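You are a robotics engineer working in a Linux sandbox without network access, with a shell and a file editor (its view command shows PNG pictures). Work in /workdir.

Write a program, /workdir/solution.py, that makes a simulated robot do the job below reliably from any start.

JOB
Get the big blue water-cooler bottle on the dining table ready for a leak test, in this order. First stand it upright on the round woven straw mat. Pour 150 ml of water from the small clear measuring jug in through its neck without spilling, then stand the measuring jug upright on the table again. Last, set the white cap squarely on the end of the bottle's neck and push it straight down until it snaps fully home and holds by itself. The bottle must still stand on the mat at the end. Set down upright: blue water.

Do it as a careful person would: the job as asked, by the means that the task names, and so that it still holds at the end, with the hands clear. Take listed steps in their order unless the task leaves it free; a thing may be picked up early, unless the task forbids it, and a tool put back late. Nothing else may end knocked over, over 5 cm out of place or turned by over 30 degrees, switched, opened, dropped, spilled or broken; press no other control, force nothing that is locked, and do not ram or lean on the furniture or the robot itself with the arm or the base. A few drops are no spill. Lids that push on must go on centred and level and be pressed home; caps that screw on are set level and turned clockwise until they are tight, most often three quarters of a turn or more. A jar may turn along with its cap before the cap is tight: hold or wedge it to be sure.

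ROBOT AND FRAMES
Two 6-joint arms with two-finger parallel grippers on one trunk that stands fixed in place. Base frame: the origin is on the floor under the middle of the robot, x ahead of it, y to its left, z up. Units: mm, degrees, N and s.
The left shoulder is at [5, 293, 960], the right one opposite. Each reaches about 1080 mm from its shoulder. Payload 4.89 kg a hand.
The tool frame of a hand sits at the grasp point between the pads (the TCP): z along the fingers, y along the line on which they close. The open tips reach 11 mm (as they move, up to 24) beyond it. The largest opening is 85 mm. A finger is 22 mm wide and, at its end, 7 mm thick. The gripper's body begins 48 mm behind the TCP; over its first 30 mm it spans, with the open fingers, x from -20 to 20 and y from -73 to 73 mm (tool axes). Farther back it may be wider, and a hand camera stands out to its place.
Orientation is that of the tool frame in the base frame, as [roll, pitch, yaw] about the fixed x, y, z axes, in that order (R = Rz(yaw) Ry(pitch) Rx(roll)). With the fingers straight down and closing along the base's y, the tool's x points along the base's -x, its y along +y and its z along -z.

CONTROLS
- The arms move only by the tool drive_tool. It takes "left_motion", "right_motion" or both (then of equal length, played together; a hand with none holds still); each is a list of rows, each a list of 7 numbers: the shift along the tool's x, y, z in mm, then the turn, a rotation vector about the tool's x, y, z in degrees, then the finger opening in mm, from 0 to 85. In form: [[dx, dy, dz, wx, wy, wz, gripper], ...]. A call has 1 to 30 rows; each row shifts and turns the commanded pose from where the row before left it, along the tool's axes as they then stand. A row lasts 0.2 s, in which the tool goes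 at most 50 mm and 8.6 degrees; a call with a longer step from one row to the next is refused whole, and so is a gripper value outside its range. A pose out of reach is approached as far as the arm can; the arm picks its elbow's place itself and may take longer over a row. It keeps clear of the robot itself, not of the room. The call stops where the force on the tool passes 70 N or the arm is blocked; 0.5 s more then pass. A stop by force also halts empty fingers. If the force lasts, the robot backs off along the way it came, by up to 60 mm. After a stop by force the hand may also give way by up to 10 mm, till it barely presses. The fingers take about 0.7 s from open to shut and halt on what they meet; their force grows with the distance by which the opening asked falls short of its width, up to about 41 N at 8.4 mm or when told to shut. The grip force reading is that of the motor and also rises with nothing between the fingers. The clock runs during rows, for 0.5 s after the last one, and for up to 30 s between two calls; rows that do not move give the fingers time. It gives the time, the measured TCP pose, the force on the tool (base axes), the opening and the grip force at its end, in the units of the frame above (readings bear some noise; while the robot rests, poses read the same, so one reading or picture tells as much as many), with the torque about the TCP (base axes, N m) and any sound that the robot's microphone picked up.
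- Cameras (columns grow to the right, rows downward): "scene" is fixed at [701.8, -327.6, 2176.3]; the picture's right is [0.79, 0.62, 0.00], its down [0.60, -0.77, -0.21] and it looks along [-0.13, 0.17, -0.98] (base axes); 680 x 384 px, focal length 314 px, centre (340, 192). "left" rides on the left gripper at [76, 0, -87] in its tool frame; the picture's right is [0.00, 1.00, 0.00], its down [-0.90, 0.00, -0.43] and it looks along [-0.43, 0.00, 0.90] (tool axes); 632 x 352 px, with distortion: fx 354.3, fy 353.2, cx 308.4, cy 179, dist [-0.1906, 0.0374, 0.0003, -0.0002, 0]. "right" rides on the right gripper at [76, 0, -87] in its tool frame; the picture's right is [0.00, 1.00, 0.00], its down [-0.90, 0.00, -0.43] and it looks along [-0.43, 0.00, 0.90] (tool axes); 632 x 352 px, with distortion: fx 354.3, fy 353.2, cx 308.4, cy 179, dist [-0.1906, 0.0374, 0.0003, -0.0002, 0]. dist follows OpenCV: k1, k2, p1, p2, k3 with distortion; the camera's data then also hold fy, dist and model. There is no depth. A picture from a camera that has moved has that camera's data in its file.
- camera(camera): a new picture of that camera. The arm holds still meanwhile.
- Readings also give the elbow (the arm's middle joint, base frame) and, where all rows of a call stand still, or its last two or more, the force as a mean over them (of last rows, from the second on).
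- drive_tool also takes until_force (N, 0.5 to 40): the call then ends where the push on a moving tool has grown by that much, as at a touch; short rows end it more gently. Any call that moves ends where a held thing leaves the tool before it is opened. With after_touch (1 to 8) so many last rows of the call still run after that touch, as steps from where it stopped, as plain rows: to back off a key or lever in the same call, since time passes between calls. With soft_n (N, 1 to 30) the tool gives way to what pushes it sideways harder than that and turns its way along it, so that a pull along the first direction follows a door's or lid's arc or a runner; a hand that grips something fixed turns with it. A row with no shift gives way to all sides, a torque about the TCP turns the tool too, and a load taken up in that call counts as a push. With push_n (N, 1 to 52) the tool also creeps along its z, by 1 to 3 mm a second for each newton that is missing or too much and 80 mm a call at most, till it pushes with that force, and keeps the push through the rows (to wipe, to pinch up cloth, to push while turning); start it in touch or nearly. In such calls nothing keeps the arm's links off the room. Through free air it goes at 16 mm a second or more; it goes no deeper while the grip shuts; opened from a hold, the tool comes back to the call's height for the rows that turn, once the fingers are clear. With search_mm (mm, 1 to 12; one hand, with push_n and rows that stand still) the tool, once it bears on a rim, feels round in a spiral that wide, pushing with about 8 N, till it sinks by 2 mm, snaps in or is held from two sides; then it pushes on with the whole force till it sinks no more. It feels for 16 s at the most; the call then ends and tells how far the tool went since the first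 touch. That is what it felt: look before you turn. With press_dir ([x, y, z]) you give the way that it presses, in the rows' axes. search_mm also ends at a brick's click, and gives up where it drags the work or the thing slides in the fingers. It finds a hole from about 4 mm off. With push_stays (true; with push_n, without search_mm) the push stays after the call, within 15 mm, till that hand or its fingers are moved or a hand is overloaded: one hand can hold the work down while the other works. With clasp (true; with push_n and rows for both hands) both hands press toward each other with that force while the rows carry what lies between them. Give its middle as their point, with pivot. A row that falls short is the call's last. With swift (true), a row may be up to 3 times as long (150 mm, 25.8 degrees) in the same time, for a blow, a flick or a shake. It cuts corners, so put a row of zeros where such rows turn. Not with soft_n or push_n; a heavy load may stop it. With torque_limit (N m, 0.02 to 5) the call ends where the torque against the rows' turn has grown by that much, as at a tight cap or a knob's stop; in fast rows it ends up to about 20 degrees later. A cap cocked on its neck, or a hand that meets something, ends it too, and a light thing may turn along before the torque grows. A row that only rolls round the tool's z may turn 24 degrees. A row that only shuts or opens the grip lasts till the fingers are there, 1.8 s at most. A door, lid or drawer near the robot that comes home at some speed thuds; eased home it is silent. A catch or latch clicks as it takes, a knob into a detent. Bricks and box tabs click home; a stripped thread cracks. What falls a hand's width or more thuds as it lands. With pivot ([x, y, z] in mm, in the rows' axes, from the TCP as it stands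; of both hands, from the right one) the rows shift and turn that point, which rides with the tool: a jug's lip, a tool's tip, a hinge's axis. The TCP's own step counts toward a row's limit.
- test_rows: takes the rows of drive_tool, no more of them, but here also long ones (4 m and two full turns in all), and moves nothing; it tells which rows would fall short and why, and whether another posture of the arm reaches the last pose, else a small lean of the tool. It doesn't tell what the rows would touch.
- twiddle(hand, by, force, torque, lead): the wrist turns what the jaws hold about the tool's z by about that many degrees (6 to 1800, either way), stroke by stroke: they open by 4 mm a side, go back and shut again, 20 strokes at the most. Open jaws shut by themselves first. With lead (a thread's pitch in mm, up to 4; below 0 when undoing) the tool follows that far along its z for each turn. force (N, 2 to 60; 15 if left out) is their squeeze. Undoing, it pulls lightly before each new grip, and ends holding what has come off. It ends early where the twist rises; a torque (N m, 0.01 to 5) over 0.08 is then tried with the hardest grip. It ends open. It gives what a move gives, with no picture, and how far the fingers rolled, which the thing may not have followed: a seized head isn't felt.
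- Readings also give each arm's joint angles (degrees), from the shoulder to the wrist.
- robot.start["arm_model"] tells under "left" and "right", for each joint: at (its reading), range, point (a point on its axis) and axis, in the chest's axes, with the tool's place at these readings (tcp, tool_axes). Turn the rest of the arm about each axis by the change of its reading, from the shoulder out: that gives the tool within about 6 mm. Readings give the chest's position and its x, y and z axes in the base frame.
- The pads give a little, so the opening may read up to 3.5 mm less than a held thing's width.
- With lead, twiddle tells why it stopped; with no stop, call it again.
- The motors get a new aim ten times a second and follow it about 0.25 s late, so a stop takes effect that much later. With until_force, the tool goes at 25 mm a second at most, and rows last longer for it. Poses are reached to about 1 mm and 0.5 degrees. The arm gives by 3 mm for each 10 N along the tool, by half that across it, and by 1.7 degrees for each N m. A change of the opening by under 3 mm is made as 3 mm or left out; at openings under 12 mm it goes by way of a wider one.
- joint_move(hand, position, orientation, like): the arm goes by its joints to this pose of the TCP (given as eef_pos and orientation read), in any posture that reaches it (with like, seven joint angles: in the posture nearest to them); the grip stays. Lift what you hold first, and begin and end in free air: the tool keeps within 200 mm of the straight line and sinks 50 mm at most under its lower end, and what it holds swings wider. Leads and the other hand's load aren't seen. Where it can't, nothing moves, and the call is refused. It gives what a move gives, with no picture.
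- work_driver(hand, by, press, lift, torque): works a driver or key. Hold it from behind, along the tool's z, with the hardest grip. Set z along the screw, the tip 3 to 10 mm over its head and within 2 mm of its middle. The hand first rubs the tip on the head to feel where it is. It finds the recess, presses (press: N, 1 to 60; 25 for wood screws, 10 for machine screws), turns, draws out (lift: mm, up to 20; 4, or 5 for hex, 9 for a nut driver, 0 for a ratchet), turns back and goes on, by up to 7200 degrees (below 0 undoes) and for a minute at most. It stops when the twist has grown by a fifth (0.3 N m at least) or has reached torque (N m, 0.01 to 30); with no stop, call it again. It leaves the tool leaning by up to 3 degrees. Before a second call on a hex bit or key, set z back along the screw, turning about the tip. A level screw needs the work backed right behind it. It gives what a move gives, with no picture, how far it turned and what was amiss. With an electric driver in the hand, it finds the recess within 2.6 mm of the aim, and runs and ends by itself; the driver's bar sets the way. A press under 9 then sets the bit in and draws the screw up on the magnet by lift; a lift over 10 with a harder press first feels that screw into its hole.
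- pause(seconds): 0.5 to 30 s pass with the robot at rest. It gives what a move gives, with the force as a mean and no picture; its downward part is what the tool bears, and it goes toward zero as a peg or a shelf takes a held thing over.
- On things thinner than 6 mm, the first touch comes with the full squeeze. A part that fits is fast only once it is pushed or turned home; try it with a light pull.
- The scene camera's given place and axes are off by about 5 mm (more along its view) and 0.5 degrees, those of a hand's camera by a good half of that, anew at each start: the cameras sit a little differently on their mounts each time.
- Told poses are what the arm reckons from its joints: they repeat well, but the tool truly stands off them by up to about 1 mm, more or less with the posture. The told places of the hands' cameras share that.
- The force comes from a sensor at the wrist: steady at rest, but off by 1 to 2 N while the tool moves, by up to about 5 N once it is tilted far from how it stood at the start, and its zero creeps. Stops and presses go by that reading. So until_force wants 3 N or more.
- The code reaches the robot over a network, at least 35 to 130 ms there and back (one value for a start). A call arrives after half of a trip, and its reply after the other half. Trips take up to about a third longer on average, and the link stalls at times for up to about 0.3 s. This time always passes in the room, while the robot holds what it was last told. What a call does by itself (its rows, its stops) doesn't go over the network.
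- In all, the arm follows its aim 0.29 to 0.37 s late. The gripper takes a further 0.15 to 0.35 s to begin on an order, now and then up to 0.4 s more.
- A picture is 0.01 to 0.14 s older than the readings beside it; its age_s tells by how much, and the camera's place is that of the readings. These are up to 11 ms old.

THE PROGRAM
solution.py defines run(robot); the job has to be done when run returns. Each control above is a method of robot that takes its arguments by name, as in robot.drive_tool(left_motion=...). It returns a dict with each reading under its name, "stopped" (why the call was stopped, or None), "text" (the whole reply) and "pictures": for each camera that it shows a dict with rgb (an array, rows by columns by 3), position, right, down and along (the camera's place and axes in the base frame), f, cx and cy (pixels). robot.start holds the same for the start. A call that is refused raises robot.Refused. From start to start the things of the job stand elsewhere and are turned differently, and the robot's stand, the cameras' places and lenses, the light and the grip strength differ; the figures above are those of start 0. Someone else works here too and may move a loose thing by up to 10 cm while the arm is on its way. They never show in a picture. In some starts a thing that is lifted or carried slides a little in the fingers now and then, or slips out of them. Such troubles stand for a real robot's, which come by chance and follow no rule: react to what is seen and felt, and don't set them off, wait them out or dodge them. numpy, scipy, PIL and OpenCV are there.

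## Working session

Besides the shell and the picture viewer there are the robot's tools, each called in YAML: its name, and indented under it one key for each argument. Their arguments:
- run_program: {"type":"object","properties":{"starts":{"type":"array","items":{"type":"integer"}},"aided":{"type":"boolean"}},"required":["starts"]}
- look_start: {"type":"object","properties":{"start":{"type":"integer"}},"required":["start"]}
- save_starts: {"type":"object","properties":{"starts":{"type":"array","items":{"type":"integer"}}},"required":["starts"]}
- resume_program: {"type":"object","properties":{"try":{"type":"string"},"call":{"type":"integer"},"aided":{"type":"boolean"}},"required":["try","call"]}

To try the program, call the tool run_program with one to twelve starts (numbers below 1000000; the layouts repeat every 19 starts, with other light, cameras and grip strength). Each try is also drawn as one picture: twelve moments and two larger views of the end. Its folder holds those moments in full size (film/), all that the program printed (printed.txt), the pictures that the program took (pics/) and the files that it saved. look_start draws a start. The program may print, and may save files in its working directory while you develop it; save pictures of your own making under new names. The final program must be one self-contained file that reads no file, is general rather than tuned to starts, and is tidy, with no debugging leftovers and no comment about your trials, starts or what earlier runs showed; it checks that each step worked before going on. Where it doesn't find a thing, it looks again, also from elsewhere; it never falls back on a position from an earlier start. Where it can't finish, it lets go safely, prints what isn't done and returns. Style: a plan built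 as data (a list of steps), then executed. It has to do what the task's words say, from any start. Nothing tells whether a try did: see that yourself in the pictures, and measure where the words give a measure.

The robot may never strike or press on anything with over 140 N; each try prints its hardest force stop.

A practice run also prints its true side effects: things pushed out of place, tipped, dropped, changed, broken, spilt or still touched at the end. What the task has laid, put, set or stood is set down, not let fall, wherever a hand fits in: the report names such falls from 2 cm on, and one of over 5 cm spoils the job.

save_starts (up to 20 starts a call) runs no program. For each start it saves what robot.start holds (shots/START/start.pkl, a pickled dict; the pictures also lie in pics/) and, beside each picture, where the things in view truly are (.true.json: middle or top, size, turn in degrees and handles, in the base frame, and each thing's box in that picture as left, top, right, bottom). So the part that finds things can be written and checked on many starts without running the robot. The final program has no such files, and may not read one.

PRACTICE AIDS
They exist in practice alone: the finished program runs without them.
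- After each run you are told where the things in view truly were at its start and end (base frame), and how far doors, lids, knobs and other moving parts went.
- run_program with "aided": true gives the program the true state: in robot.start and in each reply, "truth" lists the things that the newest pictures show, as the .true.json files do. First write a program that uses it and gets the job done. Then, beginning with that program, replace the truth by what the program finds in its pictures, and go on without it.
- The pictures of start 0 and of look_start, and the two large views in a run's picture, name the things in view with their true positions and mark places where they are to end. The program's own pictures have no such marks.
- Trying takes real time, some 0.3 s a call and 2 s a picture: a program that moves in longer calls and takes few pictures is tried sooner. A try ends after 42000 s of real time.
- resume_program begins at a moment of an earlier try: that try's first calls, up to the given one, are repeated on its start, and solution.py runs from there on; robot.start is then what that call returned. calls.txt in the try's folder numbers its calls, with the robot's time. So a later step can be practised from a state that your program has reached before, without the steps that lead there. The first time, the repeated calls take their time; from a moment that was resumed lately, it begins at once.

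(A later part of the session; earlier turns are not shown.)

```bash
cd /workdir; sed -n 1,520p solution.py
```

```text
"""Get a water-cooler bottle ready for a leak test: stand it on the mat, pour 150 ml in, press its cap on.

The right hand carries the bottle and then watches its neck; the left hand handles the jug and the cap.
Things are found by fitting their outlines to the pictures. PLAN, at the end, lists the steps.
"""
import collections
import itertools
import math

import cv2
import numpy as np
from scipy import ndimage, optimize
from scipy.spatial.transform import Rotation

UP = np.array([0.0, 0.0, 1.0])
HANDS = ("left", "right")

# What is asked, and the sizes of the things (mm).
POUR_ML = 150.0
TABLE = 755.0
TABLE_MIDDLE, TABLE_REACH = (780.0, 80.0), (400.0, 680.0)
MAT_RADIUS, MAT_HEIGHT = 140.0, 4.0
BOTTLE_RADIUS, BOTTLE_HEIGHT, NECK_RADIUS = 135.0, 478.0, 27.5
BOTTLE_PROFILE = [(129, 0), (133, 20), (133, 316), (131, 333), (127, 349), (119, 363), (106, 375), (89, 380)]
JUG_HEIGHT, JUG_FLOOR, BASE_RADIUS, RIM_RADIUS, BORE_RADIUS, BORE_TAPER = 125.0, 4.0, 40.0, 44.7, 38.5, 0.036
BAR_RADIUS, BAR_HEIGHT = 5.3, 109.0
CAP_RADIUS, CAP_HEIGHT = 31.0, 32.0


# ---------------------------------------------------------------- geometry

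def unit(v):
    v = np.asarray(v, float)
    return v / np.linalg.norm(v, axis=-1, keepdims=True)


def heading(deg):
    a = np.radians(deg)
    return np.stack([np.cos(a), np.sin(a), np.zeros_like(a)], -1)


def bearing(v):
    return math.degrees(math.atan2(v[1], v[0]))


def wrap(deg):
    return (deg + 180.0) % 360.0 - 180.0


def at(xy, z):
    return np.array([xy[0], xy[1], z], float)


def gap(a, b):
    """Horizontal distance between two points."""
    return math.hypot(a[0] - b[0], a[1] - b[1])


def turn(axis, deg):
    return Rotation.from_rotvec(unit(axis) * math.radians(deg)).as_matrix()


def pose(p, R=np.eye(3)):
    T = np.eye(4)
    T[:3, :3], T[:3, 3] = R, p
    return T


def moved(T, shift):
    return pose(T[:3, 3] + shift, T[:3, :3])


def apply(T, points):
    return np.asarray(points, float) @ T[:3, :3].T + T[:3, 3]


def aim(yaw, down, flip=False):
    """Tool axes: fingers toward a heading, dipped, closing level; camera on top unless flipped."""
    h, d = heading(yaw), math.radians(down)
    z = h * math.cos(d) - UP * math.sin(d)
    x = (h * math.sin(d) + UP * math.cos(d)) * (-1 if flip else 1)
    return np.column_stack([x, np.cross(z, x), z])


def between(A, B, n=12):
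    """Poses on the straight way from A to B, both included."""
    w = Rotation.from_matrix(A[:3, :3].T @ B[:3, :3]).as_rotvec()
    s = np.linspace(0, 1, n + 1)[:, None]
    T = np.tile(np.eye(4), (n + 1, 1, 1))
    T[:, :3, :3] = A[:3, :3] @ Rotation.from_rotvec(s * w).as_matrix()
    T[:, :3, 3] = A[:3, 3] + s * (B[:3, 3] - A[:3, 3])
    return T


# ---------------------------------------------------------------- kinematics

CAMERA_AT = np.array([76.0, 0.0, -87.0])
CAMERA_DIP = 25.5


class Kinematics:
    """Closed-form model of one arm (elbow up, wrist not flipped), on arrays of poses."""

    def __init__(self, start, hand):
        model = start["arm_model"][hand]
        point, axis = np.array(model["point"]), np.array(model["axis"])
        self.mirror = np.array([1.0, -1.0 if hand == "left" else 1.0, 1.0])
        self.base = point[0] + start["chest position"]
        self.upper = np.linalg.norm(np.cross(point[3] - point[1], axis[1]))
        self.fore = np.linalg.norm(np.cross(point[4] - point[3], axis[1]))
        self.side = abs((point[5] - point[0]) @ axis[1])
        self.wrist = abs((point[6] - point[5]) @ axis[5])
        self.hand = abs((np.array(model["tcp"]) - point[5]) @ axis[6])
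        self.range = np.delete(np.array(model["range"]), 2, 0)

    def joints(self, T):
        """Joint angles for tool poses; NaN where they are out of reach."""
        T = np.asarray(T).reshape(-1, 4, 4)
        x, z = T[:, :3, 0] * self.mirror, T[:, :3, 2] * self.mirror
        w = (T[:, :3, 3] - self.base) * self.mirror - self.hand * z
        with np.errstate(invalid="ignore"):
            q1 = np.arctan2(w[:, 1], w[:, 0]) - np.arcsin(self.side / np.hypot(w[:, 0], w[:, 1]))
            u, n = heading(np.degrees(q1)), heading(np.degrees(q1) + 90)
            a = unit(np.cross(z, n))
            c = w - self.wrist * a
            r, h = (c * u).sum(1), c[:, 2]
            q3 = np.arccos((r * r + h * h - self.upper ** 2 - self.fore ** 2) / (2 * self.upper * self.fore))
            q2 = np.arctan2(r, h) - np.arctan2(self.fore * np.sin(q3), self.upper + self.fore * np.cos(q3))
            q4 = q2 + q3 - np.arctan2(-a[:, 2], (a * u).sum(1))
            q5 = np.arccos((z * n).sum(1))
            q6 = np.arctan2(-(np.cross(z, a) * x).sum(1), -(a * x).sum(1))
        q = np.degrees(np.stack([q1, q2, q3, q4, q5, q6], 1))
        middle = self.range[3].mean()
        q[:, 3] = middle + wrap(q[:, 3] - middle)
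        return q

    def forward(self, q):
        """Tool poses for joint angles, and the corner points of the links."""
        q = np.asarray(q, float).reshape(-1, 6)
        u, n = heading(q[:, 0]), heading(q[:, 0] + 90)
        _, q2, q3, q4, q5, q6 = np.radians(q).T[:, :, None]
        phi = q2 + q3 - q4
        elbow = self.upper * (np.sin(q2) * u + np.cos(q2) * UP)
        wrist = elbow + self.fore * (np.sin(q2 + q3) * u + np.cos(q2 + q3) * UP)
        a = np.cos(phi) * u - np.sin(phi) * UP
        z = np.cos(q5) * n - np.sin(q5) * (np.sin(phi) * u + np.cos(phi) * UP)
        x = -np.cos(q6) * a - np.sin(q6) * np.cross(z, a)
        w = wrist + self.side * n + self.wrist * a
        corners = np.stack([self.side * n, elbow + self.side * n, elbow, wrist, wrist + self.side * n, w], 1)
        x, z = x * self.mirror, z * self.mirror
        T = np.tile(np.eye(4), (len(q), 1, 1))
        T[:, :3, :3] = np.stack([x, np.cross(z, x), z], 2)
        T[:, :3, 3] = w * self.mirror + self.base + self.hand * z
        return T, corners * self.mirror + self.base

    def ease(self, q):
        """Degrees by which a joint path keeps off its limits, a stretched elbow and a straight wrist."""
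        if np.isnan(q).any() or (len(q) > 1 and np.abs(np.diff(q, axis=0)).max() > 60):
            return -1.0
        room = np.minimum(q - self.range[:, 0], self.range[:, 1] - q)
        room[:, 2] = np.minimum(room[:, 2], q[:, 2] - 12)
        room[:, 4] = np.minimum(room[:, 4] - 5, q[:, 4] - 12)
        return room.min()


# ---------------------------------------------------------------- arms

class Trouble(Exception):
    """A step went wrong; another attempt, from the step `back_to` if one is named, may put it right."""

    def __init__(self, what, back_to=None):
        super().__init__(what)
        self.back_to = back_to


# Balls that wrap the hand: x, y, z in the tool frame, and radius.
HAND_BALLS = np.array([[0, 0, -75, 36], [0, 0, -110, 42], [0, 0, -150, 45], [0, 0, -195, 50], [0, 0, -275, 48],
                       [76, 0, -100, 28], [45, 0, -105, 28]], float)
# Rows of balls that wrap the links: radius, number, and the share by which a joint's housing juts out behind.
LINKS = ((62, 9, 0), (70, 4, 0.3), (48, 9, 0), (48, 4, 0.24), (48, 4, 0.3))
NO_LOAD = np.zeros((0, 4))
# Changes of the six joints that leave the tool's slope as it is.
SWERVES = np.array([[1, 0, 0, 0, 0, 0], [0, 1, 0, 1, 0, 0], [0, 0, 1, 1, 0, 0], [0, 0, 0, 0, 0, 0.3]])
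# Balls that wrap a carried thing: x, y, z from its foot, and radius.
LOADS = {"jug": np.array([[0, 0, 45, 45], [0, 0, 20, 52], [0, 0, 100, 52], [-70, 0, 45, 20], [-70, 0, 97, 20]], float),
         "cap": np.array([[x, y, 16, 18] for x in (-14, 14) for y in (-14, 14)], float),
         "bottle": NO_LOAD}
# For each thing: the opening that goes round it, the opening asked for to hold it, and the widths then read.
# The thin cap is held lightly, so that it stays round.
OPENINGS = {"bottle": 85.0, "jug": 36.0, "cap": 80.0}
SQUEEZES = {"bottle": 0.0, "jug": 0.0, "cap": 55.0}
WIDTHS = {"bottle": (49.0, 60.0), "jug": (1.2, 9.0), "cap": (52.0, 64.0)}


def finger_balls(opening):
    half = opening / 2
    one = [[0, half + 2, 4, 9], [0, half + 4, -14, 12], [0, half + 10, -36, 16], [0, half + 12, -62, 20]]
    return np.array(one + [[x, -y, z, r] for x, y, z, r in one], float)


def room_around(points, radii, posts, floor=TABLE):
    """Distances from balls to the table and to upright posts (xy, radius, top)."""
    room = points[..., 2] - floor - radii
    for xy, radius, top in posts:
        side = np.hypot(points[..., 0] - xy[0], points[..., 1] - xy[1]) - radius
        over = points[..., 2] - top
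        away = np.where((side > 0) & (over > 0), np.hypot(side, over), np.maximum(side, over))
        room = np.minimum(room, away - radii)
    return room


class Arm:
    """One arm: its readings, its clearance from the room and its moves."""

    def __init__(self, cell, hand):
        self.cell, self.hand = cell, hand
        self.kin = Kinematics(cell.robot.start, hand)
        self.opening = 85.0
        self.mount = np.zeros(6)
        self.shunned = []
        self.holds, self.grip, self.load = None, None, NO_LOAD

    def read(self, name):
        return np.array(self.cell.state[f"{self.hand}_{name}"], float)

    @property
    def tool(self):
        return pose(self.read("eef_pos"), Rotation.from_euler("xyz", self.read("orientation"), degrees=True).as_matrix())

    @property
    def joints(self):
        q = self.kin.joints(self.tool)
        return np.delete(self.read("joint angles"), 2)[None] if np.isnan(q).any() else q

    @property
    def held(self):
        """The pose of the held thing's foot."""
        return self.tool @ self.grip

    @property
    def other(self):
        return next(arm for arm in self.cell.arms if arm is not self)

    def balls(self, q, opening=None, load=None):
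        """Centres and radii of balls that wrap the arm, the hand and what it holds."""
        T, corners = self.kin.forward(q)
        centres, radii = [], []
        for i, (radius, count, jut) in enumerate(LINKS):
            s = np.linspace(-jut, 1, count)[None, :, None]
            centres.append(corners[:, i, None] * (1 - s) + corners[:, i + 1, None] * s)
            radii += [radius] * count
        local = np.vstack([HAND_BALLS, finger_balls(self.opening if opening is None else opening),
                           self.load if load is None else load])
        centres.append(np.einsum("nij,kj->nki", T[:, :3, :3], local[:, :3]) + T[:, None, :3, 3])
        return np.concatenate(centres, 1), np.concatenate([radii, local[:, 3]])

    def room(self, q, posts, opening=None, load=None, alone=False, floor=TABLE):
        """Least clearance along a joint path from the table, the posts and the other arm."""
        centres, radii = self.balls(q, opening, load)
        room = room_around(centres, radii, posts, floor).min()
        if not alone:
            theirs, their_radii = self.other.balls(self.other.joints)
            apart = np.linalg.norm(centres[:, :, None] - theirs[0], axis=-1) - radii[:, None] - their_radii
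            room = min(room, apart.min() - 15)
        return room

    def rate(self, poses, posts, enough=30.0, **how):
        """How comfortably the tool passes these poses: below zero it cannot, one is all one needs."""
        q = self.kin.joints(poses)
        ease = self.kin.ease(q)
        if ease <= 0:
            return -1.0
        return min(math.sqrt(ease / 30.0), self.room(q, posts, **how) / enough, 1.0)

    def drive(self, rows, **options):
        rows = [[float(v) for v in row] for row in rows]
        return self.cell.note(self.cell.robot.drive_tool(**{f"{self.hand}_motion": rows}, **options))

    def rows_through(self, poses):
        rows, A = [], self.tool
        for B in poses:
            step = np.linalg.inv(A) @ B
            rows.append([*step[:3, 3], *Rotation.from_matrix(step[:3, :3]).as_rotvec(degrees=True), self.opening])
            A = B
        return rows

    def follow(self, path, speed=220.0, spin=38.0):
        """Lead the tool along a path of poses, starting and ending gently (mm/s, degrees/s)."""
        path = np.concatenate([self.tool[None], np.asarray(path).reshape(-1, 4, 4)])
        turns = Rotation.from_matrix(path[:, :3, :3])
        steps = (turns[:-1].inv() * turns[1:]).as_rotvec()
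        time = np.maximum(np.linalg.norm(np.diff(path[:, :3, 3], axis=0), axis=1) / speed,
                          np.degrees(np.linalg.norm(steps, axis=1)) / spin)
        time = np.concatenate([[0], np.cumsum(time + 1e-6)])
        calls = math.ceil(time[-1] / 4.6)
        share = time[-1] / calls
        pace = np.ones(math.ceil(share / 0.2) + 5)
        for i, slow in enumerate((0.15, 0.5, 0.85)):
            pace[i] = pace[-1 - i] = slow
        for call in range(calls):
            ticks = share * (call + np.cumsum(pace) / pace.sum())
            k = np.clip(np.searchsorted(time, ticks) - 1, 0, len(steps) - 1)
            s = ((ticks - time[k]) / (time[k + 1] - time[k]))[:, None]
            poses = np.tile(np.eye(4), (len(k), 1, 1))
            poses[:, :3, :3] = (turns[k] * Rotation.from_rotvec(steps[k] * s)).as_matrix()
            poses[:, :3, 3] = path[k, :3, 3] * (1 - s) + path[k + 1, :3, 3] * s
            stopped = self.drive(self.rows_through(poses))["stopped"]
            if stopped:
                raise Trouble(f"the {self.hand} arm was stopped: {stopped}")
            if np.linalg.norm(self.tool[:3, 3] - poses[-1, :3, 3]) > 25:
                raise Trouble(f"the {self.hand} arm fell short of its way")

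    def line(self, goal, speed=150.0, spin=30.0):
        self.follow(goal, speed, spin)

    def shift(self, by, speed=150.0):
        self.follow(moved(self.tool, by), speed)

    def route(self, goal, posts):
        """A clear joint path to a pose: straight if possible, else over one or two postures in between."""
        start, end = self.joints[0], self.kin.joints(goal)[0]
        if np.isnan(end).any():
            return None
        need = min(35.0, self.room(start, posts) - 3, self.room(end, posts) - 3)
        chance = np.random.default_rng(0)
        detours = [[]]
        for spread in (8, 16, 30):
            for shares in ([0.5], [0.1], [0.9], [0.15, 0.85]):
                detours += [[start + (end - start) * s + chance.normal(0, spread, 4) @ SWERVES for s in shares]
                            for _ in range(25)]
        ways = sorted((np.array([start, *via, end]) for via in detours),
                      key=lambda way: np.linalg.norm(np.diff(way, axis=0), axis=1).sum())
        ease = min(5.0, self.kin.ease(start[None]) - 1, self.kin.ease(end[None]) - 1)
        for way in ways:
            q = np.concatenate([np.linspace(a, b, 2 + int(np.abs(b - a)[:5].max() / 3 + abs(b - a)[5] / 10))
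                                for a, b in zip(way, way[1:])])
            if self.kin.ease(q) >= ease and self.room(q, posts, alone=True) >= need and self.room(q, posts) >= need:
                return q
        return None

    def travel(self, goal, posts, speed=230.0, spin=40.0):
        q = self.route(goal, posts)
        if q is None:
            raise Trouble(f"no clear way for the {self.hand} arm")
        path = self.kin.forward(q)[0]
        if self.holds == "jug":
            lean = np.cross(path[:, :3, :3] @ self.grip[:3, 2], UP)
            path[:, :3, :3] = Rotation.from_rotvec(lean).as_matrix() @ path[:, :3, :3]
        self.follow(path, speed, spin)

    def park(self, posts):
        self.travel(self.kin.forward([-25, -5, 65, 70, 90, 60])[0][0], posts)

    def jaws(self, opening):
        self.opening = float(opening)
        self.drive([[0, 0, 0, 0, 0, 0, opening]])
        return float(self.read("width"))

    def creep(self, path, force):
        """Lead the tool slowly along a path of poses; tell whether the hand or the arm met something."""
        poses = [self.tool]
        for goal in path:
            steps = 1 + int(np.linalg.norm((goal - poses[-1])[:3, 3]) / 12)
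            poses += list(between(poses[-1], goal, min(steps, 30 // len(path)))[1:])
        reply = self.drive(self.rows_through(poses[1:]), until_force=force)
        return bool(reply["stopped"]) or "leant on" in reply["text"]

    def feel_along(self, path):
        """Bring the open fingers round a thing; it is trouble if they meet anything."""
        start = self.tool
        if self.creep(path, 9.0):
            self.line(start, 60)
            self.shun()
            raise Trouble(f"the {self.hand} hand met something on its way")

    def push_down(self, force, rows, give=1.0, **options):
        down = unit(self.tool[:3, :3].T @ -UP * give)
        self.drive([[0, 0, 0, 0, 0, 0, self.opening]] * rows, push_n=force, press_dir=down.tolist(), **options)

    def touch_down(self, reach, force, step):
        """Lower the tool until it meets something; tell whether it did."""
        count = min(30, math.ceil(reach / step))
        down = self.tool[:3, :3].T @ -UP * reach / count
        return bool(self.drive([[*down, 0, 0, 0, self.opening]] * count, until_force=force)["stopped"])

    def grasp(self, name, foot):
        """Shut the fingers on a thing whose foot has this pose; `grip` is that pose in the tool frame."""
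        self.holds, self.grip = name, np.linalg.inv(self.tool) @ foot
        self.load = np.column_stack([apply(self.grip, LOADS[name][:, :3]), LOADS[name][:, 3]])
        self.jaws(SQUEEZES[name])
        self.check_hold()

    def holding(self):
        """Whether the fingers still grip the thing; they need a moment to settle after it has slid."""
        least, most = WIDTHS[self.holds]

        def gripped():
            return least < self.read("width") < most and self.read("grip_force") > 1.5

        if not gripped():
            self.cell.note(self.cell.robot.pause(seconds=1.0))
        return gripped()

    def check_hold(self):
        if not self.holding():
            raise Trouble(f"the {self.holds} is not between the fingers")

    def release(self, back):
        """Open the fingers, and draw them back by so far."""
        opening = OPENINGS[self.holds]
        self.holds, self.grip, self.load = None, None, NO_LOAD
        self.jaws(opening)
        self.line(backed(self.tool, back), 200)

    def set_down(self, height):
        """Lower the held thing until a top at about this height bears it."""
        def over():
            return self.held[2, 3] - height

        if over() > 40:
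            self.shift(-UP * (over() - 26), 180)
        for _ in range(5):
            before = over()
            self.touch_down(max(before, 0) + 5, 5.0, 3.0)
            if over() < 3.5 or before - over() < 1.5:
                return

    def view(self, masked=True):
        """A picture of the hand's camera; if masked, the part where the fingers may show is left out of fits."""
        data = self.cell.robot.camera(camera=self.hand)["pictures"][self.hand]
        return Picture(data, self.mount, float(self.read("width")) if masked else None)

    def shun(self):
        """Remember that this pose was of no use, so that the next look or approach is made from elsewhere."""
        self.shunned.append(self.tool)

    def best(self, choices, posts, **how):
        """The easiest of several paths (arrays of poses), each given with a penalty; None if none is clear."""
        here = self.joints[0]

        def merit(choice):
            path, penalty = choice
            rate = self.rate(path, posts, **how)
            penalty += any(np.allclose(path[0, :3], tool[:3], atol=[0.25, 0.25, 0.25, 60]) for tool in self.shunned)
            return rate - penalty - np.abs(self.kin.joints(path[0]) - here).max() / 900 if rate > 0.35 else -np.inf

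        merits = [merit(choice) for choice in choices]
        return choices[int(np.argmax(merits))][0] if max(merits) > -np.inf else None


def viewpoint(target, yaw, down, distance, flip=False):
    """Tool pose whose camera looks at a point from this heading, dip and distance."""
    R = aim(yaw, down + (CAMERA_DIP if flip else -CAMERA_DIP), flip)
    return pose(np.asarray(target) - aim(yaw, down)[:, 2] * distance - R @ CAMERA_AT, R)


def backed(tool, distance):
    """A tool pose drawn back along its fingers."""
    return moved(tool, -tool[:3, 2] * distance)


# ---------------------------------------------------------------- pictures

TINTS = {
    "blue": lambda r, g, b: np.log((b + 12) / (r + 12)),
    "straw": lambda r, g, b: (np.minimum(r, g) - b) / 100,
    "pale": lambda r, g, b: b / 100,
    "teal": lambda r, g, b: np.log((g + 12) / (r + 12)) * 2,
}


class Picture:
    """A picture with its camera's geometry; `opening` tells where a hand camera's fingers hide the view."""

    def __init__(self, data, mount=np.zeros(6), opening=None):
        self.rgb = np.asarray(data["rgb"], np.float32)
        u, _, v = np.linalg.svd([data["right"], data["down"], data["along"]])
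        self.told = np.array(data["position"], float), u @ v
        self.focal = np.array([data["f"], data.get("fy", data["f"])], float)
        self.middle = np.array([data["cx"], data["cy"]], float)
        self.dist = np.array(data.get("dist", np.zeros(5)), float)
        self.opening = opening
        self.remount(mount)

    def remount(self, mount):
        """Correct the told camera pose by a shift and a turn along its own axes."""
        eye, axes = self.told
        self.eye = eye + mount[:3] @ axes
        self.axes = Rotation.from_rotvec(mount[3:], degrees=True).as_matrix() @ axes

    def project(self, points):
        """Pixels of points, and whether the picture can show them."""
        q = (points - self.eye) @ self.axes.T
        depth = np.maximum(q[..., 2], 1.0)
        x, y = q[..., 0] / depth, q[..., 1] / depth
        k1, k2, p1, p2, k3 = self.dist
        r = x * x + y * y
        bulge = 1 + r * (k1 + r * (k2 + r * k3))
        uv = np.stack([x * bulge + 2 * p1 * x * y + p2 * (r + 2 * x * x),
                       y * bulge + 2 * p2 * x * y + p1 * (r + 2 * y * y)], -1) * self.focal + self.middle
        shown = (r < 2.5) & (uv > 3).all(-1) & (uv < np.array(self.rgb.shape[1::-1]) - 4).all(-1)
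        if self.opening is not None:
            shown &= (y < 0.08) | (np.abs(x) < self.opening / 270 - 0.03) | (depth < 95)
        return uv, shown

    def layers(self, tint, blur):
        """The picture as one tint, or with no tint as its three colours."""
        colours = np.moveaxis(self.rgb, 2, 0)
        return [cv2.GaussianBlur(layer, (0, 0), blur) for layer in ([TINTS[tint](*colours)] if tint else colours)]

    def trace(self, outline):
        """Pixels of an outline, their outward normals and whether they are shown."""
        uv, shown = self.project(outline)
        along, out = uv[..., 1, :] - uv[..., 0, :], uv[..., 2, :] - uv[..., 0, :]
        normal = unit(along[..., ::-1] * [1, -1] + 1e-9)
        return uv[..., 0, :], normal * np.sign((normal * out).sum(-1, keepdims=True)), shown[..., 0]


def sample(layer, uv):
    return ndimage.map_coordinates(layer, [uv[..., 1], uv[..., 0]], order=1, mode="nearest")
```

```bash
cd /workdir; sed -n 520,1010p solution.py
```

```text
    return ndimage.map_coordinates(layer, [uv[..., 1], uv[..., 0]], order=1, mode="nearest")


def outline_of(points, along, outward):
    """An outline: each point with a step along it and a step out of the thing."""
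    return np.stack(np.broadcast_arrays(points, points + along, points + outward), -2)


def ring(centre, radius, count=72):
    """Outline of a level circle."""
    out = heading(np.arange(count) * 360 / count)
    return outline_of(np.asarray(centre)[..., None, :] + out * np.asarray(radius)[..., None], np.cross(UP, out), out)


def contour(foot, profile, eye, count=72):
    """Outline of an upright round body with a (radius, height) profile, as seen from above it."""
    out = heading(np.arange(count) * 360 / count)
    radius, height = np.asarray(profile, float).T
    foot = np.asarray(foot)[..., None, :]
    toward = ((eye - foot) * out).sum(-1, keepdims=True)
    k = np.argmax((radius - toward) / np.maximum(eye[2] - foot[..., 2:] - height, 1), -1)
    return outline_of(foot + out * radius[k, None] + UP * height[k, None], np.cross(UP, out), out)


def flanks(foot, radius, heights, eye):
    """Outline of an upright tube as seen from its side; the radius may differ with the height."""
    foot = np.asarray(foot)[..., None, :]
    radius = np.tile(np.broadcast_to(radius, len(heights)), 2)[:, None]
    toward = (eye - foot) * [1, 1, 0]
    near = radius / np.linalg.norm(toward, axis=-1, keepdims=True)
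    sides = np.repeat([[-1.0], [1.0]], len(heights), 0)
    out = unit(toward) * near + sides * np.cross(UP, unit(toward)) * np.sqrt(1 - np.minimum(near, 0.99) ** 2)
    return outline_of(foot + out * radius + UP * np.tile(heights, 2)[:, None], UP, out)


def support(picture, outlines, tint, enough, width=2.0):
    """For each outline, from -1 to 1: how much of it has more of a tint just inside than just outside."""
    layer, = picture.layers(tint, width * 0.6)
    uv, normal, shown = picture.trace(outlines)
    step = sample(layer, uv - normal * width) - sample(layer, uv + normal * width)
    return (np.clip(step / enough, -1, 1) * shown).sum(-1) / np.maximum(shown.sum(-1), shown.shape[-1] * 0.45)


def alignment(picture, outlines, blur=1.0):
    """For each outline, from -1 to 1: how much of it runs along an edge of any colour."""
    slopes = np.array([np.gradient(layer) for layer in picture.layers(None, 0.9)])
    down, right = slopes[:, 0], slopes[:, 1]
    cos, sin, power = (cv2.GaussianBlur(layer.sum(0), (0, 0), blur)
                       for layer in (right ** 2 - down ** 2, 2 * right * down, right ** 2 + down ** 2))
    power += 3 * np.median(power)
    uv, normal, shown = picture.trace(outlines)
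    nx, ny = normal[..., 0], normal[..., 1]
    along = sample(cos / power, uv) * (nx * nx - ny * ny) + sample(sin / power, uv) * 2 * nx * ny
    return (along * shown).sum(-1) / np.maximum(shown.sum(-1), shown.shape[-1] * 0.45)


def edges(picture, outline, layers, reach):
    """Where a tint falls (or the colour changes) most steeply across an outline: pixels, normals and weights."""
    uv, normal, shown = picture.trace(outline)
    offsets = np.arange(-reach - 1, reach + 1.1, 0.25)
    across = np.array([sample(layer, uv[:, None] + normal[:, None] * offsets[:, None]) for layer in layers])
    fall = across[..., :-8] - across[..., 8:]
    fall = fall[0] if len(layers) == 1 else np.linalg.norm(fall, axis=0)
    offsets = offsets[4:-4]
    best = np.argmax(fall * (1 - 0.3 * (offsets / reach) ** 2), 1)
    steep = fall[np.arange(len(fall)), best]
    weight = np.maximum(fall - 0.6 * steep[:, None], 0) * (np.abs(offsets - offsets[best, None]) <= 1.5) + 1e-12
    steep = np.maximum(steep, 0) * shown * (np.abs(offsets[best]) < reach)
    trust = np.sqrt(np.minimum(steep / (np.percentile(steep, 70) + 1e-9), 1))
    return uv + normal * (weight @ offsets / weight.sum(1))[:, None], normal, trust


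def fit(views, guess, spread, reaches=(5, 3, 2), blur=0.9):
    """Fit parameters to edges. A view is (picture, tint, function from parameters to an outline).

    Returns the parameters and the share of the shown outline that lies on an edge.
    """
    guess = params = np.array(guess, float)
    tinted = [picture.layers(tint, blur) for picture, tint, _ in views]
    for reach in reaches:
        found = [edges(picture, shape(params), layers, reach) for (picture, _, shape), layers in zip(views, tinted)]
        uv, normal, weight = map(np.concatenate, zip(*found))

        def misses(p):
            model = np.concatenate([picture.project(shape(p)[:, 0])[0] for picture, _, shape in views])
            return ((model - uv) * normal).sum(1)

        params = optimize.least_squares(lambda p: np.append(misses(p) * weight, (p - guess) / spread), params,
                                        loss="cauchy", f_scale=max(0.5, reach / 4), xtol=1e-6).x
    shown = sum(picture.trace(shape(params))[2].sum() for picture, _, shape in views)
    return params, ((np.abs(misses(params)) < 1.0) & (weight > 0.4)).sum() / max(shown, 0.3 * len(uv))


def spots(centre, reach, step, height):
    """A level grid of places."""
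    x, y = np.meshgrid(*[np.arange(c - r, c + r + 1, step) for c, r in zip(centre, np.broadcast_to(reach, 2))])
    return np.stack([x.ravel(), y.ravel(), np.full(x.size, height)], 1)


# ---------------------------------------------------------------- finding the things

def jug_contour(foot, eye, count):
    return contour(foot, [(BASE_RADIUS, 0), (RIM_RADIUS, JUG_HEIGHT)], eye, count)


# For each thing: its outline from (foot, eye, number of points), its tint, a clear step of that tint,
# and the least score that counts as seen.
LOOKS = {
    "bottle": (lambda foot, eye, count: contour(foot, BOTTLE_PROFILE, eye, count), "blue", 0.25, 0.55),
    "mat": (lambda foot, eye, count: ring(foot + UP * MAT_HEIGHT, MAT_RADIUS, count), "straw", 0.2, 0.35),
    "cap": (lambda foot, eye, count: ring(foot + UP * CAP_HEIGHT, CAP_RADIUS, count), "pale", 0.8, 0.7),
    "jug": (jug_contour, "blue", 0.3, 0.45),
}


def swollen(outline, by):
    """An outline moved outward by so many mm."""
    return outline + (outline[..., 2:, :] - outline[..., :1, :]) * by


def find(picture, name, near, reach, floor=TABLE, posts=()):
    """The foot of a thing that stands within reach of a place, and neither in nor behind a post; or None."""
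    shape, tint, enough, least = LOOKS[name]
    step = 2 * math.sqrt(np.prod(np.broadcast_to(reach, 2)) / 10000)
    places = spots(near, reach, step, floor)
    sight = places + (picture.eye - places) * np.linspace(0, 0.3, 7)[:, None, None]
    places = places[room_around(sight, 10.0, posts, -np.inf).min(0) > 0]
    scale = picture.focal[0] / np.linalg.norm(picture.eye - shape(at(near, floor), picture.eye, 8)[:, 0], axis=1).min()
    width = max(2.0, 0.7 * step * scale)
    outlines = shape(places, picture.eye, 32)
    score = (support(picture, outlines, tint, enough, width) + alignment(picture, outlines, width * 0.6)) / 2
    if score.max() < least:
        return None
    view = picture, None if name == "mat" else tint, lambda p: swollen(shape(at(p, floor), picture.eye, 96), p[2])
    found, share = fit([view], [*places[score.argmax(), :2], 0], np.array([30, 30, 1]), (width + 2, 3, 2))
    return at(found, floor) if share > 0.4 else None


def bore(height):
    """The jug's inner radius at a height above its foot."""
    return BORE_RADIUS + BORE_TAPER * height


def water_outline(middle, count=120):
    return ring(middle, bore(middle[..., 2:] - TABLE)[..., 0, None], count)


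def find_water(picture, near, reach):
    """The middle of the water's surface in the standing jug, or None."""
    found = []
    for level in (14, 34, 54):
        places = spots(near, reach, 3.0, TABLE + level)
        score = support(picture, water_outline(places, 24), "teal", 0.25, 4.0)
        if score.max() > 0.35:
            middle, share = fit([(picture, "teal", water_outline)], places[score.argmax()], 30, (8, 4, 2))
            if share > 0.7 and JUG_FLOOR < middle[2] - TABLE < 85:
                found.append((share, middle))
    return max(found, key=lambda one: one[0])[1] if found else None


def handle_outline(foot, yaws):
    """Both sides of the handle's upper and lower bar."""
    out = heading(np.asarray(yaws, float))[..., None, :]
    side = np.cross(UP, out) * np.repeat([[-1.0], [1.0]], 16, 0)
    radii = np.tile(np.r_[np.linspace(49, 78, 11), np.linspace(50, 72, 5)], 2)[:, None]
    heights = np.tile([BAR_HEIGHT] * 11 + [30.0] * 5, 2)[:, None]
    return outline_of(foot + out * radii + side * BAR_RADIUS + UP * heights, out, side)


def find_handle(picture, foot):
    """The heading of the jug's handle, or None."""
    yaws = np.arange(0, 360, 0.5)
    score = alignment(picture, handle_outline(foot, yaws), 1.2)
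    yaw = yaws[score.argmax()]
    rival = score[np.abs(wrap(yaws - yaw)) > 14].max()
    return yaw if score.max() > max(0.2, 1.4 * rival) else None


def neck_outline(foot, eye):
    """The neck's two sides, as seen from near its height."""
    return flanks(foot, NECK_RADIUS, np.linspace(BOTTLE_HEIGHT - 38, BOTTLE_HEIGHT - 6, 16), eye)


def find_neck(pictures, near, reach=20.0):
    """The foot of the bottle whose neck these near-level pictures show, or None."""
    places = spots(near, reach, 1.0, near[2])
    score = np.mean([support(p, neck_outline(places, p.eye), "blue", 0.25) for p in pictures], 0)
    best = np.argmax(score - np.linalg.norm(places - near, axis=1) / (20 * reach))
    views = [(picture, "blue", lambda p, eye=picture.eye, i=i: swollen(neck_outline(at(p, near[2]), eye), p[2 + i]))
             for i, picture in enumerate(pictures)]
    found, share = fit(views, [*places[best, :2]] + [0] * len(views), 3.0, (4, 3, 2))
    return at(found, near[2]) if score[best] > 0.6 and share > 0.6 and np.abs(found[2:]).max() < 2 else None


def neck_offset(picture, foot):
    """By how much the neck shows to the right of its place, above it and thicker (mm), or None."""
    rim = ring(foot + UP * BOTTLE_HEIGHT, NECK_RADIUS, 48)
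    far = (rim[:, 0] - foot) @ unit((foot - picture.eye) * [1, 1, 0]) > 10
    outline = np.concatenate([neck_outline(foot, picture.eye), rim[far]])
    shifts = np.array(list(itertools.product(range(-14, 15), repeat=2)), float)
    across = np.array([picture.axes[0], UP])
    score = support(picture, outline + (shifts @ across)[:, None, None], "blue", 0.25)
    offset, share = fit([(picture, "blue", lambda p: swollen(outline, p[2]) + p[:2] @ across)],
                        [*shifts[score.argmax()], 0], np.array([5, 5, 2]), (4, 3, 2))
    return offset if share > 0.7 else None


def true_mount(pictures, caps):
    """The camera's offset on its mount that makes its views of the cap agree, and what misfit is left."""
    rims = []
    for picture, cap in zip(pictures, caps):
        top, _ = fit([(picture, "pale", lambda p: ring(p, CAP_RADIUS, 96))], cap + UP * CAP_HEIGHT, 20)
        rims.append(ring(top, CAP_RADIUS, 24)[:, 0] - picture.eye)
    seen = [rim @ picture.axes.T for rim, picture in zip(rims, pictures)]

    def misses(p):
        result = [p[:3] / 12, p[3:6] / 1.2, [(p[8] - CAP_RADIUS) / 0.6]]
        for picture, rays in zip(pictures, seen):
            picture.remount(p[:6])
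            rays = rays @ picture.axes
            rim = picture.eye + rays * (TABLE + CAP_HEIGHT - picture.eye[2]) / rays[:, 2:]
            result.append(np.linalg.norm(rim[:, :2] - p[6:8], axis=1) - p[8])
        return np.concatenate(result)

    result = optimize.least_squares(misses, [0, 0, 0, 0, 0, 0, *caps[-1][:2], CAP_RADIUS])
    return result.x, np.abs(result.fun[7:]).max()


def jug_outline(frame, eye):
    """The sides and the rim of the jug in this pose."""
    heights = np.linspace(14, JUG_HEIGHT - 10, 24)
    radii = np.interp(heights, [0, JUG_HEIGHT], [BASE_RADIUS, RIM_RADIUS]) - 0.5
    sides = flanks(np.zeros(3), radii, heights, apply(np.linalg.inv(frame), eye))
    return apply(frame, np.concatenate([sides, ring(UP * JUG_HEIGHT, RIM_RADIUS - 0.5, 24)]))


def squeezed(frame, width):
    """The frame of the cap, which gives to this width along its y axis."""
    return frame @ np.diag([1, min(width / (2 * CAP_RADIUS), 1), 1, 1])


def cap_outline(frame, eye):
    """The cap in this pose, as seen from its side and a little above."""
    eye = apply(np.linalg.inv(frame), eye)
    ends = contour(np.zeros(3), [(CAP_RADIUS, 0), (CAP_RADIUS, CAP_HEIGHT)], eye, 48)
    return apply(frame, np.concatenate([ends, flanks(np.zeros(3), CAP_RADIUS, np.linspace(3, CAP_HEIGHT - 3, 10), eye)]))


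def find_motion(picture, tint, outline, pivot, axes, reach):
    """How a thing has moved from where its outline is expected, as a motion in the room; or None.

    It may have slid along the first two of `axes`, and swung about the third at `pivot`, by up to `reach`.
    """
    def motions(amounts):
        T = np.tile(np.eye(4), (len(amounts), 1, 1))
        T[:, :3, :3] = Rotation.from_rotvec(amounts[:, 2:] * axes[2], degrees=True).as_matrix()
        T[:, :3, 3] = pivot - T[:, :3, :3] @ pivot + amounts[:, :2] @ np.array(axes[:2])
        return T

    def posed(amounts):
        return np.array([apply(T, outline) for T in motions(amounts)])

    grid = np.array(list(itertools.product(*[np.linspace(-r, r, n) for r, n in zip(reach, (13, 15, 7))])))
    outlines = posed(grid)
    score = alignment(picture, outlines, 2.0)
    if tint:
        score = (score + support(picture, outlines, tint, 0.3, 3.0)) / 2
    best = np.argmax(score - 0.03 * np.linalg.norm(grid / reach, axis=1))
    amounts, share = fit([(picture, tint, lambda p: posed(p[None])[0])], grid[best], np.array(reach) / 2, (4, 3, 2))
    return motions(amounts[None])[0] if score[best] > 0.25 and share > 0.45 else None


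def bare_wood(picture, places, radius):
    """Which of these places have nothing but bare table top around them."""
    red, green, blue = picture.layers(None, 1.0)
    wood = np.float32(red > 1.33 * green) * (red > 1.5 * blue)
    around = ring(places, np.array([0.5, 1.0])[:, None, None] * radius, 16)[..., 0, :]
    uv, shown = picture.project(around)
    return (sample(wood, uv) * shown).mean((0, 2)) > 0.97


# ---------------------------------------------------------------- the work place

# Each standing thing as a stack of upright posts: radius and height.
POSTS = {"bottle": [(BOTTLE_RADIUS, 352), (103, 385), (38, 420), (NECK_RADIUS + 1, BOTTLE_HEIGHT + 1)],
         "jug": [(RIM_RADIUS + 1, JUG_HEIGHT)], "cap": [(CAP_RADIUS, CAP_HEIGHT)], "mat": []}
# The floor for clearances where the fingers have to come close to the table.
GRASP_FLOOR = TABLE - 22


class Cell:
    """The robot and what it knows about the things on the table."""

    def __init__(self, robot):
        self.robot, self.state = robot, dict(robot.start)
        self.arms = self.left, self.right = [Arm(self, hand) for hand in HANDS]
        self.place = {}                         # the foot of each thing
        self.handle = self.lip = None           # headings of the jug's handle, and of its lip when it was taken
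        self.water = None                       # the middle of the water's surface in the jug
        self.volume = self.rest = None          # ml in the jug, and ml that are to stay in it
        self.pour_yaw = self.way_in = None      # the heading of the pour, and the left tool's path to it
        self.lookout = self.backdrop = None     # the right tool's pose beside the neck, and its empty view
        self.snapped = False

    def note(self, reply):
        self.state.update(reply)
        self.snapped |= any(line.startswith("heard") and "snap" in line for line in reply["text"].splitlines())
        return reply

    @property
    def neck(self):
        """The middle of the end of the bottle's neck."""
        return self.place["bottle"] + UP * BOTTLE_HEIGHT

    def scene(self):
        return Picture(self.robot.camera(camera="scene")["pictures"]["scene"])

    def posts(self, **instead):
        """The standing things as upright posts; a thing may be put elsewhere, or left out with None."""
        held = {arm.holds: None for arm in self.arms}
        posts = []
        for name, foot in {**self.place, **held, **instead}.items():
            if foot is not None:
                posts += [(foot, radius, foot[2] + top) for radius, top in POSTS[name]]
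                if name == "jug":
                    grip = foot if self.handle is None else foot + heading(self.handle) * 70
                    posts.append((grip, 90 if self.handle is None else 18, TABLE + BAR_HEIGHT + 6))
        return posts

    def overviews(self):
        """Pictures of the whole table: the scene camera's, again with the arms aside, then the hands' own."""
        if not self.place:
            yield self.scene()
        for arm in self.arms:
            arm.park(self.posts())
            yield self.scene()
        for arm, y in ((self.left, 400), (self.right, -250), (self.left, 100)):
            arm.travel(viewpoint([720, y, TABLE], 0, 80, 720), self.posts())
            yield arm.view()
            arm.park(self.posts())

    def survey(self, *names):
        """Find things anywhere on the table."""
        missing = list(names)
        for picture in self.overviews():
            for name in list(missing):
                others = self.posts(**dict.fromkeys(missing)) if name in ("cap", "jug") else ()
                foot = find(picture, name, TABLE_MIDDLE, TABLE_REACH, posts=others)
                if foot is not None:
                    self.place[name] = foot
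                    missing.remove(name)
            if not missing:
                return
        raise Trouble(f"the {' and the '.join(missing)} cannot be seen")

    def see(self, picture, name):
        """Update a thing's place from a hand camera's picture; tell whether it was seen."""
        near = self.place[name]
        foot = find(picture, name, near, 125, near[2])
        if foot is not None:
            self.place[name] = foot
        return foot is not None

    def see_jug(self, picture, name):
        """As `see`, from above, with the surface of the jug's water and the heading of its handle."""
        self.water = find_water(picture, self.place[name], 125)
        if self.water is not None:
            self.place[name] = at(self.water, TABLE)
        elif not self.see(picture, name):
            return False
        handle = find_handle(picture, self.place[name])
        if handle is not None:
            self.handle = handle
        return handle is not None

    def home_in(self, arm, name, choices, see=None, instead=None, **how):
        """Go to the start of the best of `choices()` and look, until the thing stands where that path expects it.

        Returns the picture, and the path shifted to where the thing was last seen.
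        """
        for attempt in range(6):
            path = arm.best(choices(), self.posts(**(instead or {})), **how)
            if path is None:
                raise Trouble(f"the {name} is out of the {arm.hand} hand's reach")
            expected = self.place[name]
            arm.travel(path[0], self.posts())
            picture = arm.view()
            if not (see or self.see)(picture, name):
                arm.shun()
                if attempt % 2:
                    self.survey(name)
            elif gap(expected, self.place[name]) < 30:
                return picture, np.array([moved(tool, self.place[name] - expected) for tool in path])
        raise Trouble(f"the {name} was not seen clearly")

    def reach_for(self, arm, name, choices):
        """Bring the open fingers up to a thing; returns the path that was chosen for taking it."""
        arm.opening = OPENINGS[name]
        return self.home_in(arm, name, choices, instead={name: None}, floor=GRASP_FLOOR)[1]


def views_of(target, yaw, downs, distance, leeway=180, flips=(False,)):
    """One-pose paths that look at a point: the nearer to this heading and to the first of the dips, the better."""
    return [(viewpoint(target, yaw + off, down, distance, flip)[None], abs(off) / leeway / 3 + rank / 6)
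            for rank, down in enumerate(downs) for off in np.linspace(-leeway, leeway, 13) for flip in flips]


# ---------------------------------------------------------------- getting ready

def find_things(cell):
    cell.survey("bottle", "mat", "cap", "jug")


def true_camera(cell):
    """Look at the cap from three sides to learn how the left hand's camera sits on its mount."""
    arm, pictures, caps = cell.left, [], []
    for yaw, downs in ((85, (62, 80, 100, 118)), (0, (90, 70, 110)), (-85, (62, 80, 100))):
        picture, _ = cell.home_in(arm, "cap", lambda: views_of(cell.place["cap"] + UP * CAP_HEIGHT, yaw, downs, 215, 36))
        pictures.append(picture)
        caps.append(cell.place["cap"])
    found, misfit = true_mount(pictures, caps)
    if misfit > 2.0:
        raise Trouble("the views of the cap do not agree")
    arm.mount, cell.place["cap"] = found[:6], at(found[6:8], TABLE)


def ease_of_taking(cell, name, foot):
    """How well a thing at this place stays clear of the bottle, and can be taken once that is on the mat."""
    way = np.linspace(cell.place["bottle"], cell.place["mat"], 40)
    own = cell.posts(**{**dict.fromkeys(cell.place), name: foot})
    if min(gap(xy, centre) - radius for xy, radius, _ in own for centre in way) < BOTTLE_RADIUS + 15:
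        return 0.0
    choices, margin = (cap_grasps(foot), 55.0) if name == "cap" else (jug_grasps(foot, cell.handle), 30.0)
    posts = cell.posts(**{name: None, "bottle": cell.place["mat"]})
    return max(cell.left.rate(path, posts, margin, opening=OPENINGS[name], alone=True, floor=0.0) for path, _ in choices)


def free_place(cell, name, size):
    """The nearest bare spot on the table from which a thing of this radius is easily taken."""
    cell.left.park(cell.posts())
    places = spots(cell.place[name], 450, 30, TABLE)
    places = places[bare_wood(cell.scene(), places, size) & (np.abs(places[:, :2] - TABLE_MIDDLE) < TABLE_REACH).all(1)]
    others = cell.posts(**{name: None}) + [(cell.place["mat"], MAT_RADIUS + 50, np.inf)]
    for place in sorted(places, key=lambda place: gap(place, cell.place[name])):
        if room_around(place + UP * size, size, others) >= 0 and ease_of_taking(cell, name, place) > 0.9:
            return place
    raise Trouble(f"there is no free place for the {name}")


def make_room(cell):
    """Shift the cap and the jug if the bottle would strike them, or keep the hand from them."""
    look_into_jug(cell)
    watch_mat(cell)
    for name, take, put, size, least in (("cap", take_cap, put_cap, 60, 0.7), ("jug", take_jug, put_jug, 100, 0.38)):
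        if ease_of_taking(cell, name, cell.place[name]) < least:
            spot = free_place(cell, name, size)
            take(cell)
            cell.place[name] = spot
            put(cell)


# ---------------------------------------------------------------- the bottle

NECK_GRIP_HEIGHT, CARRY_HEIGHT = BOTTLE_HEIGHT - 25, 32.0
# How far off the mat's middle the bottle may stand.
ON_MAT = 18.0


def watch_mat(cell):
    """Put the left camera where it sees the mat, also while the bottle comes down on it."""
    cell.home_in(cell.left, "mat", lambda: views_of(cell.place["mat"], -80, [52], 640, 60, (False, True)),
                 instead={"bottle": cell.place["mat"]}, enough=90.0)


def bottle_ways(bottle, mat):
    """Paths for the right hand: in to the neck, over to the mat, and out again."""
    ways = []
    for yaw, swing in itertools.product(range(10, 110, 10), range(-15, 61, 15)):
        start = pose(bottle + UP * NECK_GRIP_HEIGHT, aim(yaw, 40))
        end = pose(mat + UP * (NECK_GRIP_HEIGHT + MAT_HEIGHT), aim(yaw + swing, 40))
        ways.append((np.array([backed(start, 110), *between(start, end, 4), backed(end, 110)]), abs(swing) / 400))
    return ways


def place_bottle(cell):
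    """Carry the bottle by its neck, just above the table, and stand it on the middle of the mat."""
    arm, planned = cell.right, cell.place["mat"]
    watch_mat(cell)
    path = cell.reach_for(arm, "bottle", lambda: bottle_ways(cell.place["bottle"], cell.place["mat"]))
    arm.feel_along(path[:2])
    arm.grasp("bottle", pose(cell.place["bottle"]))
```

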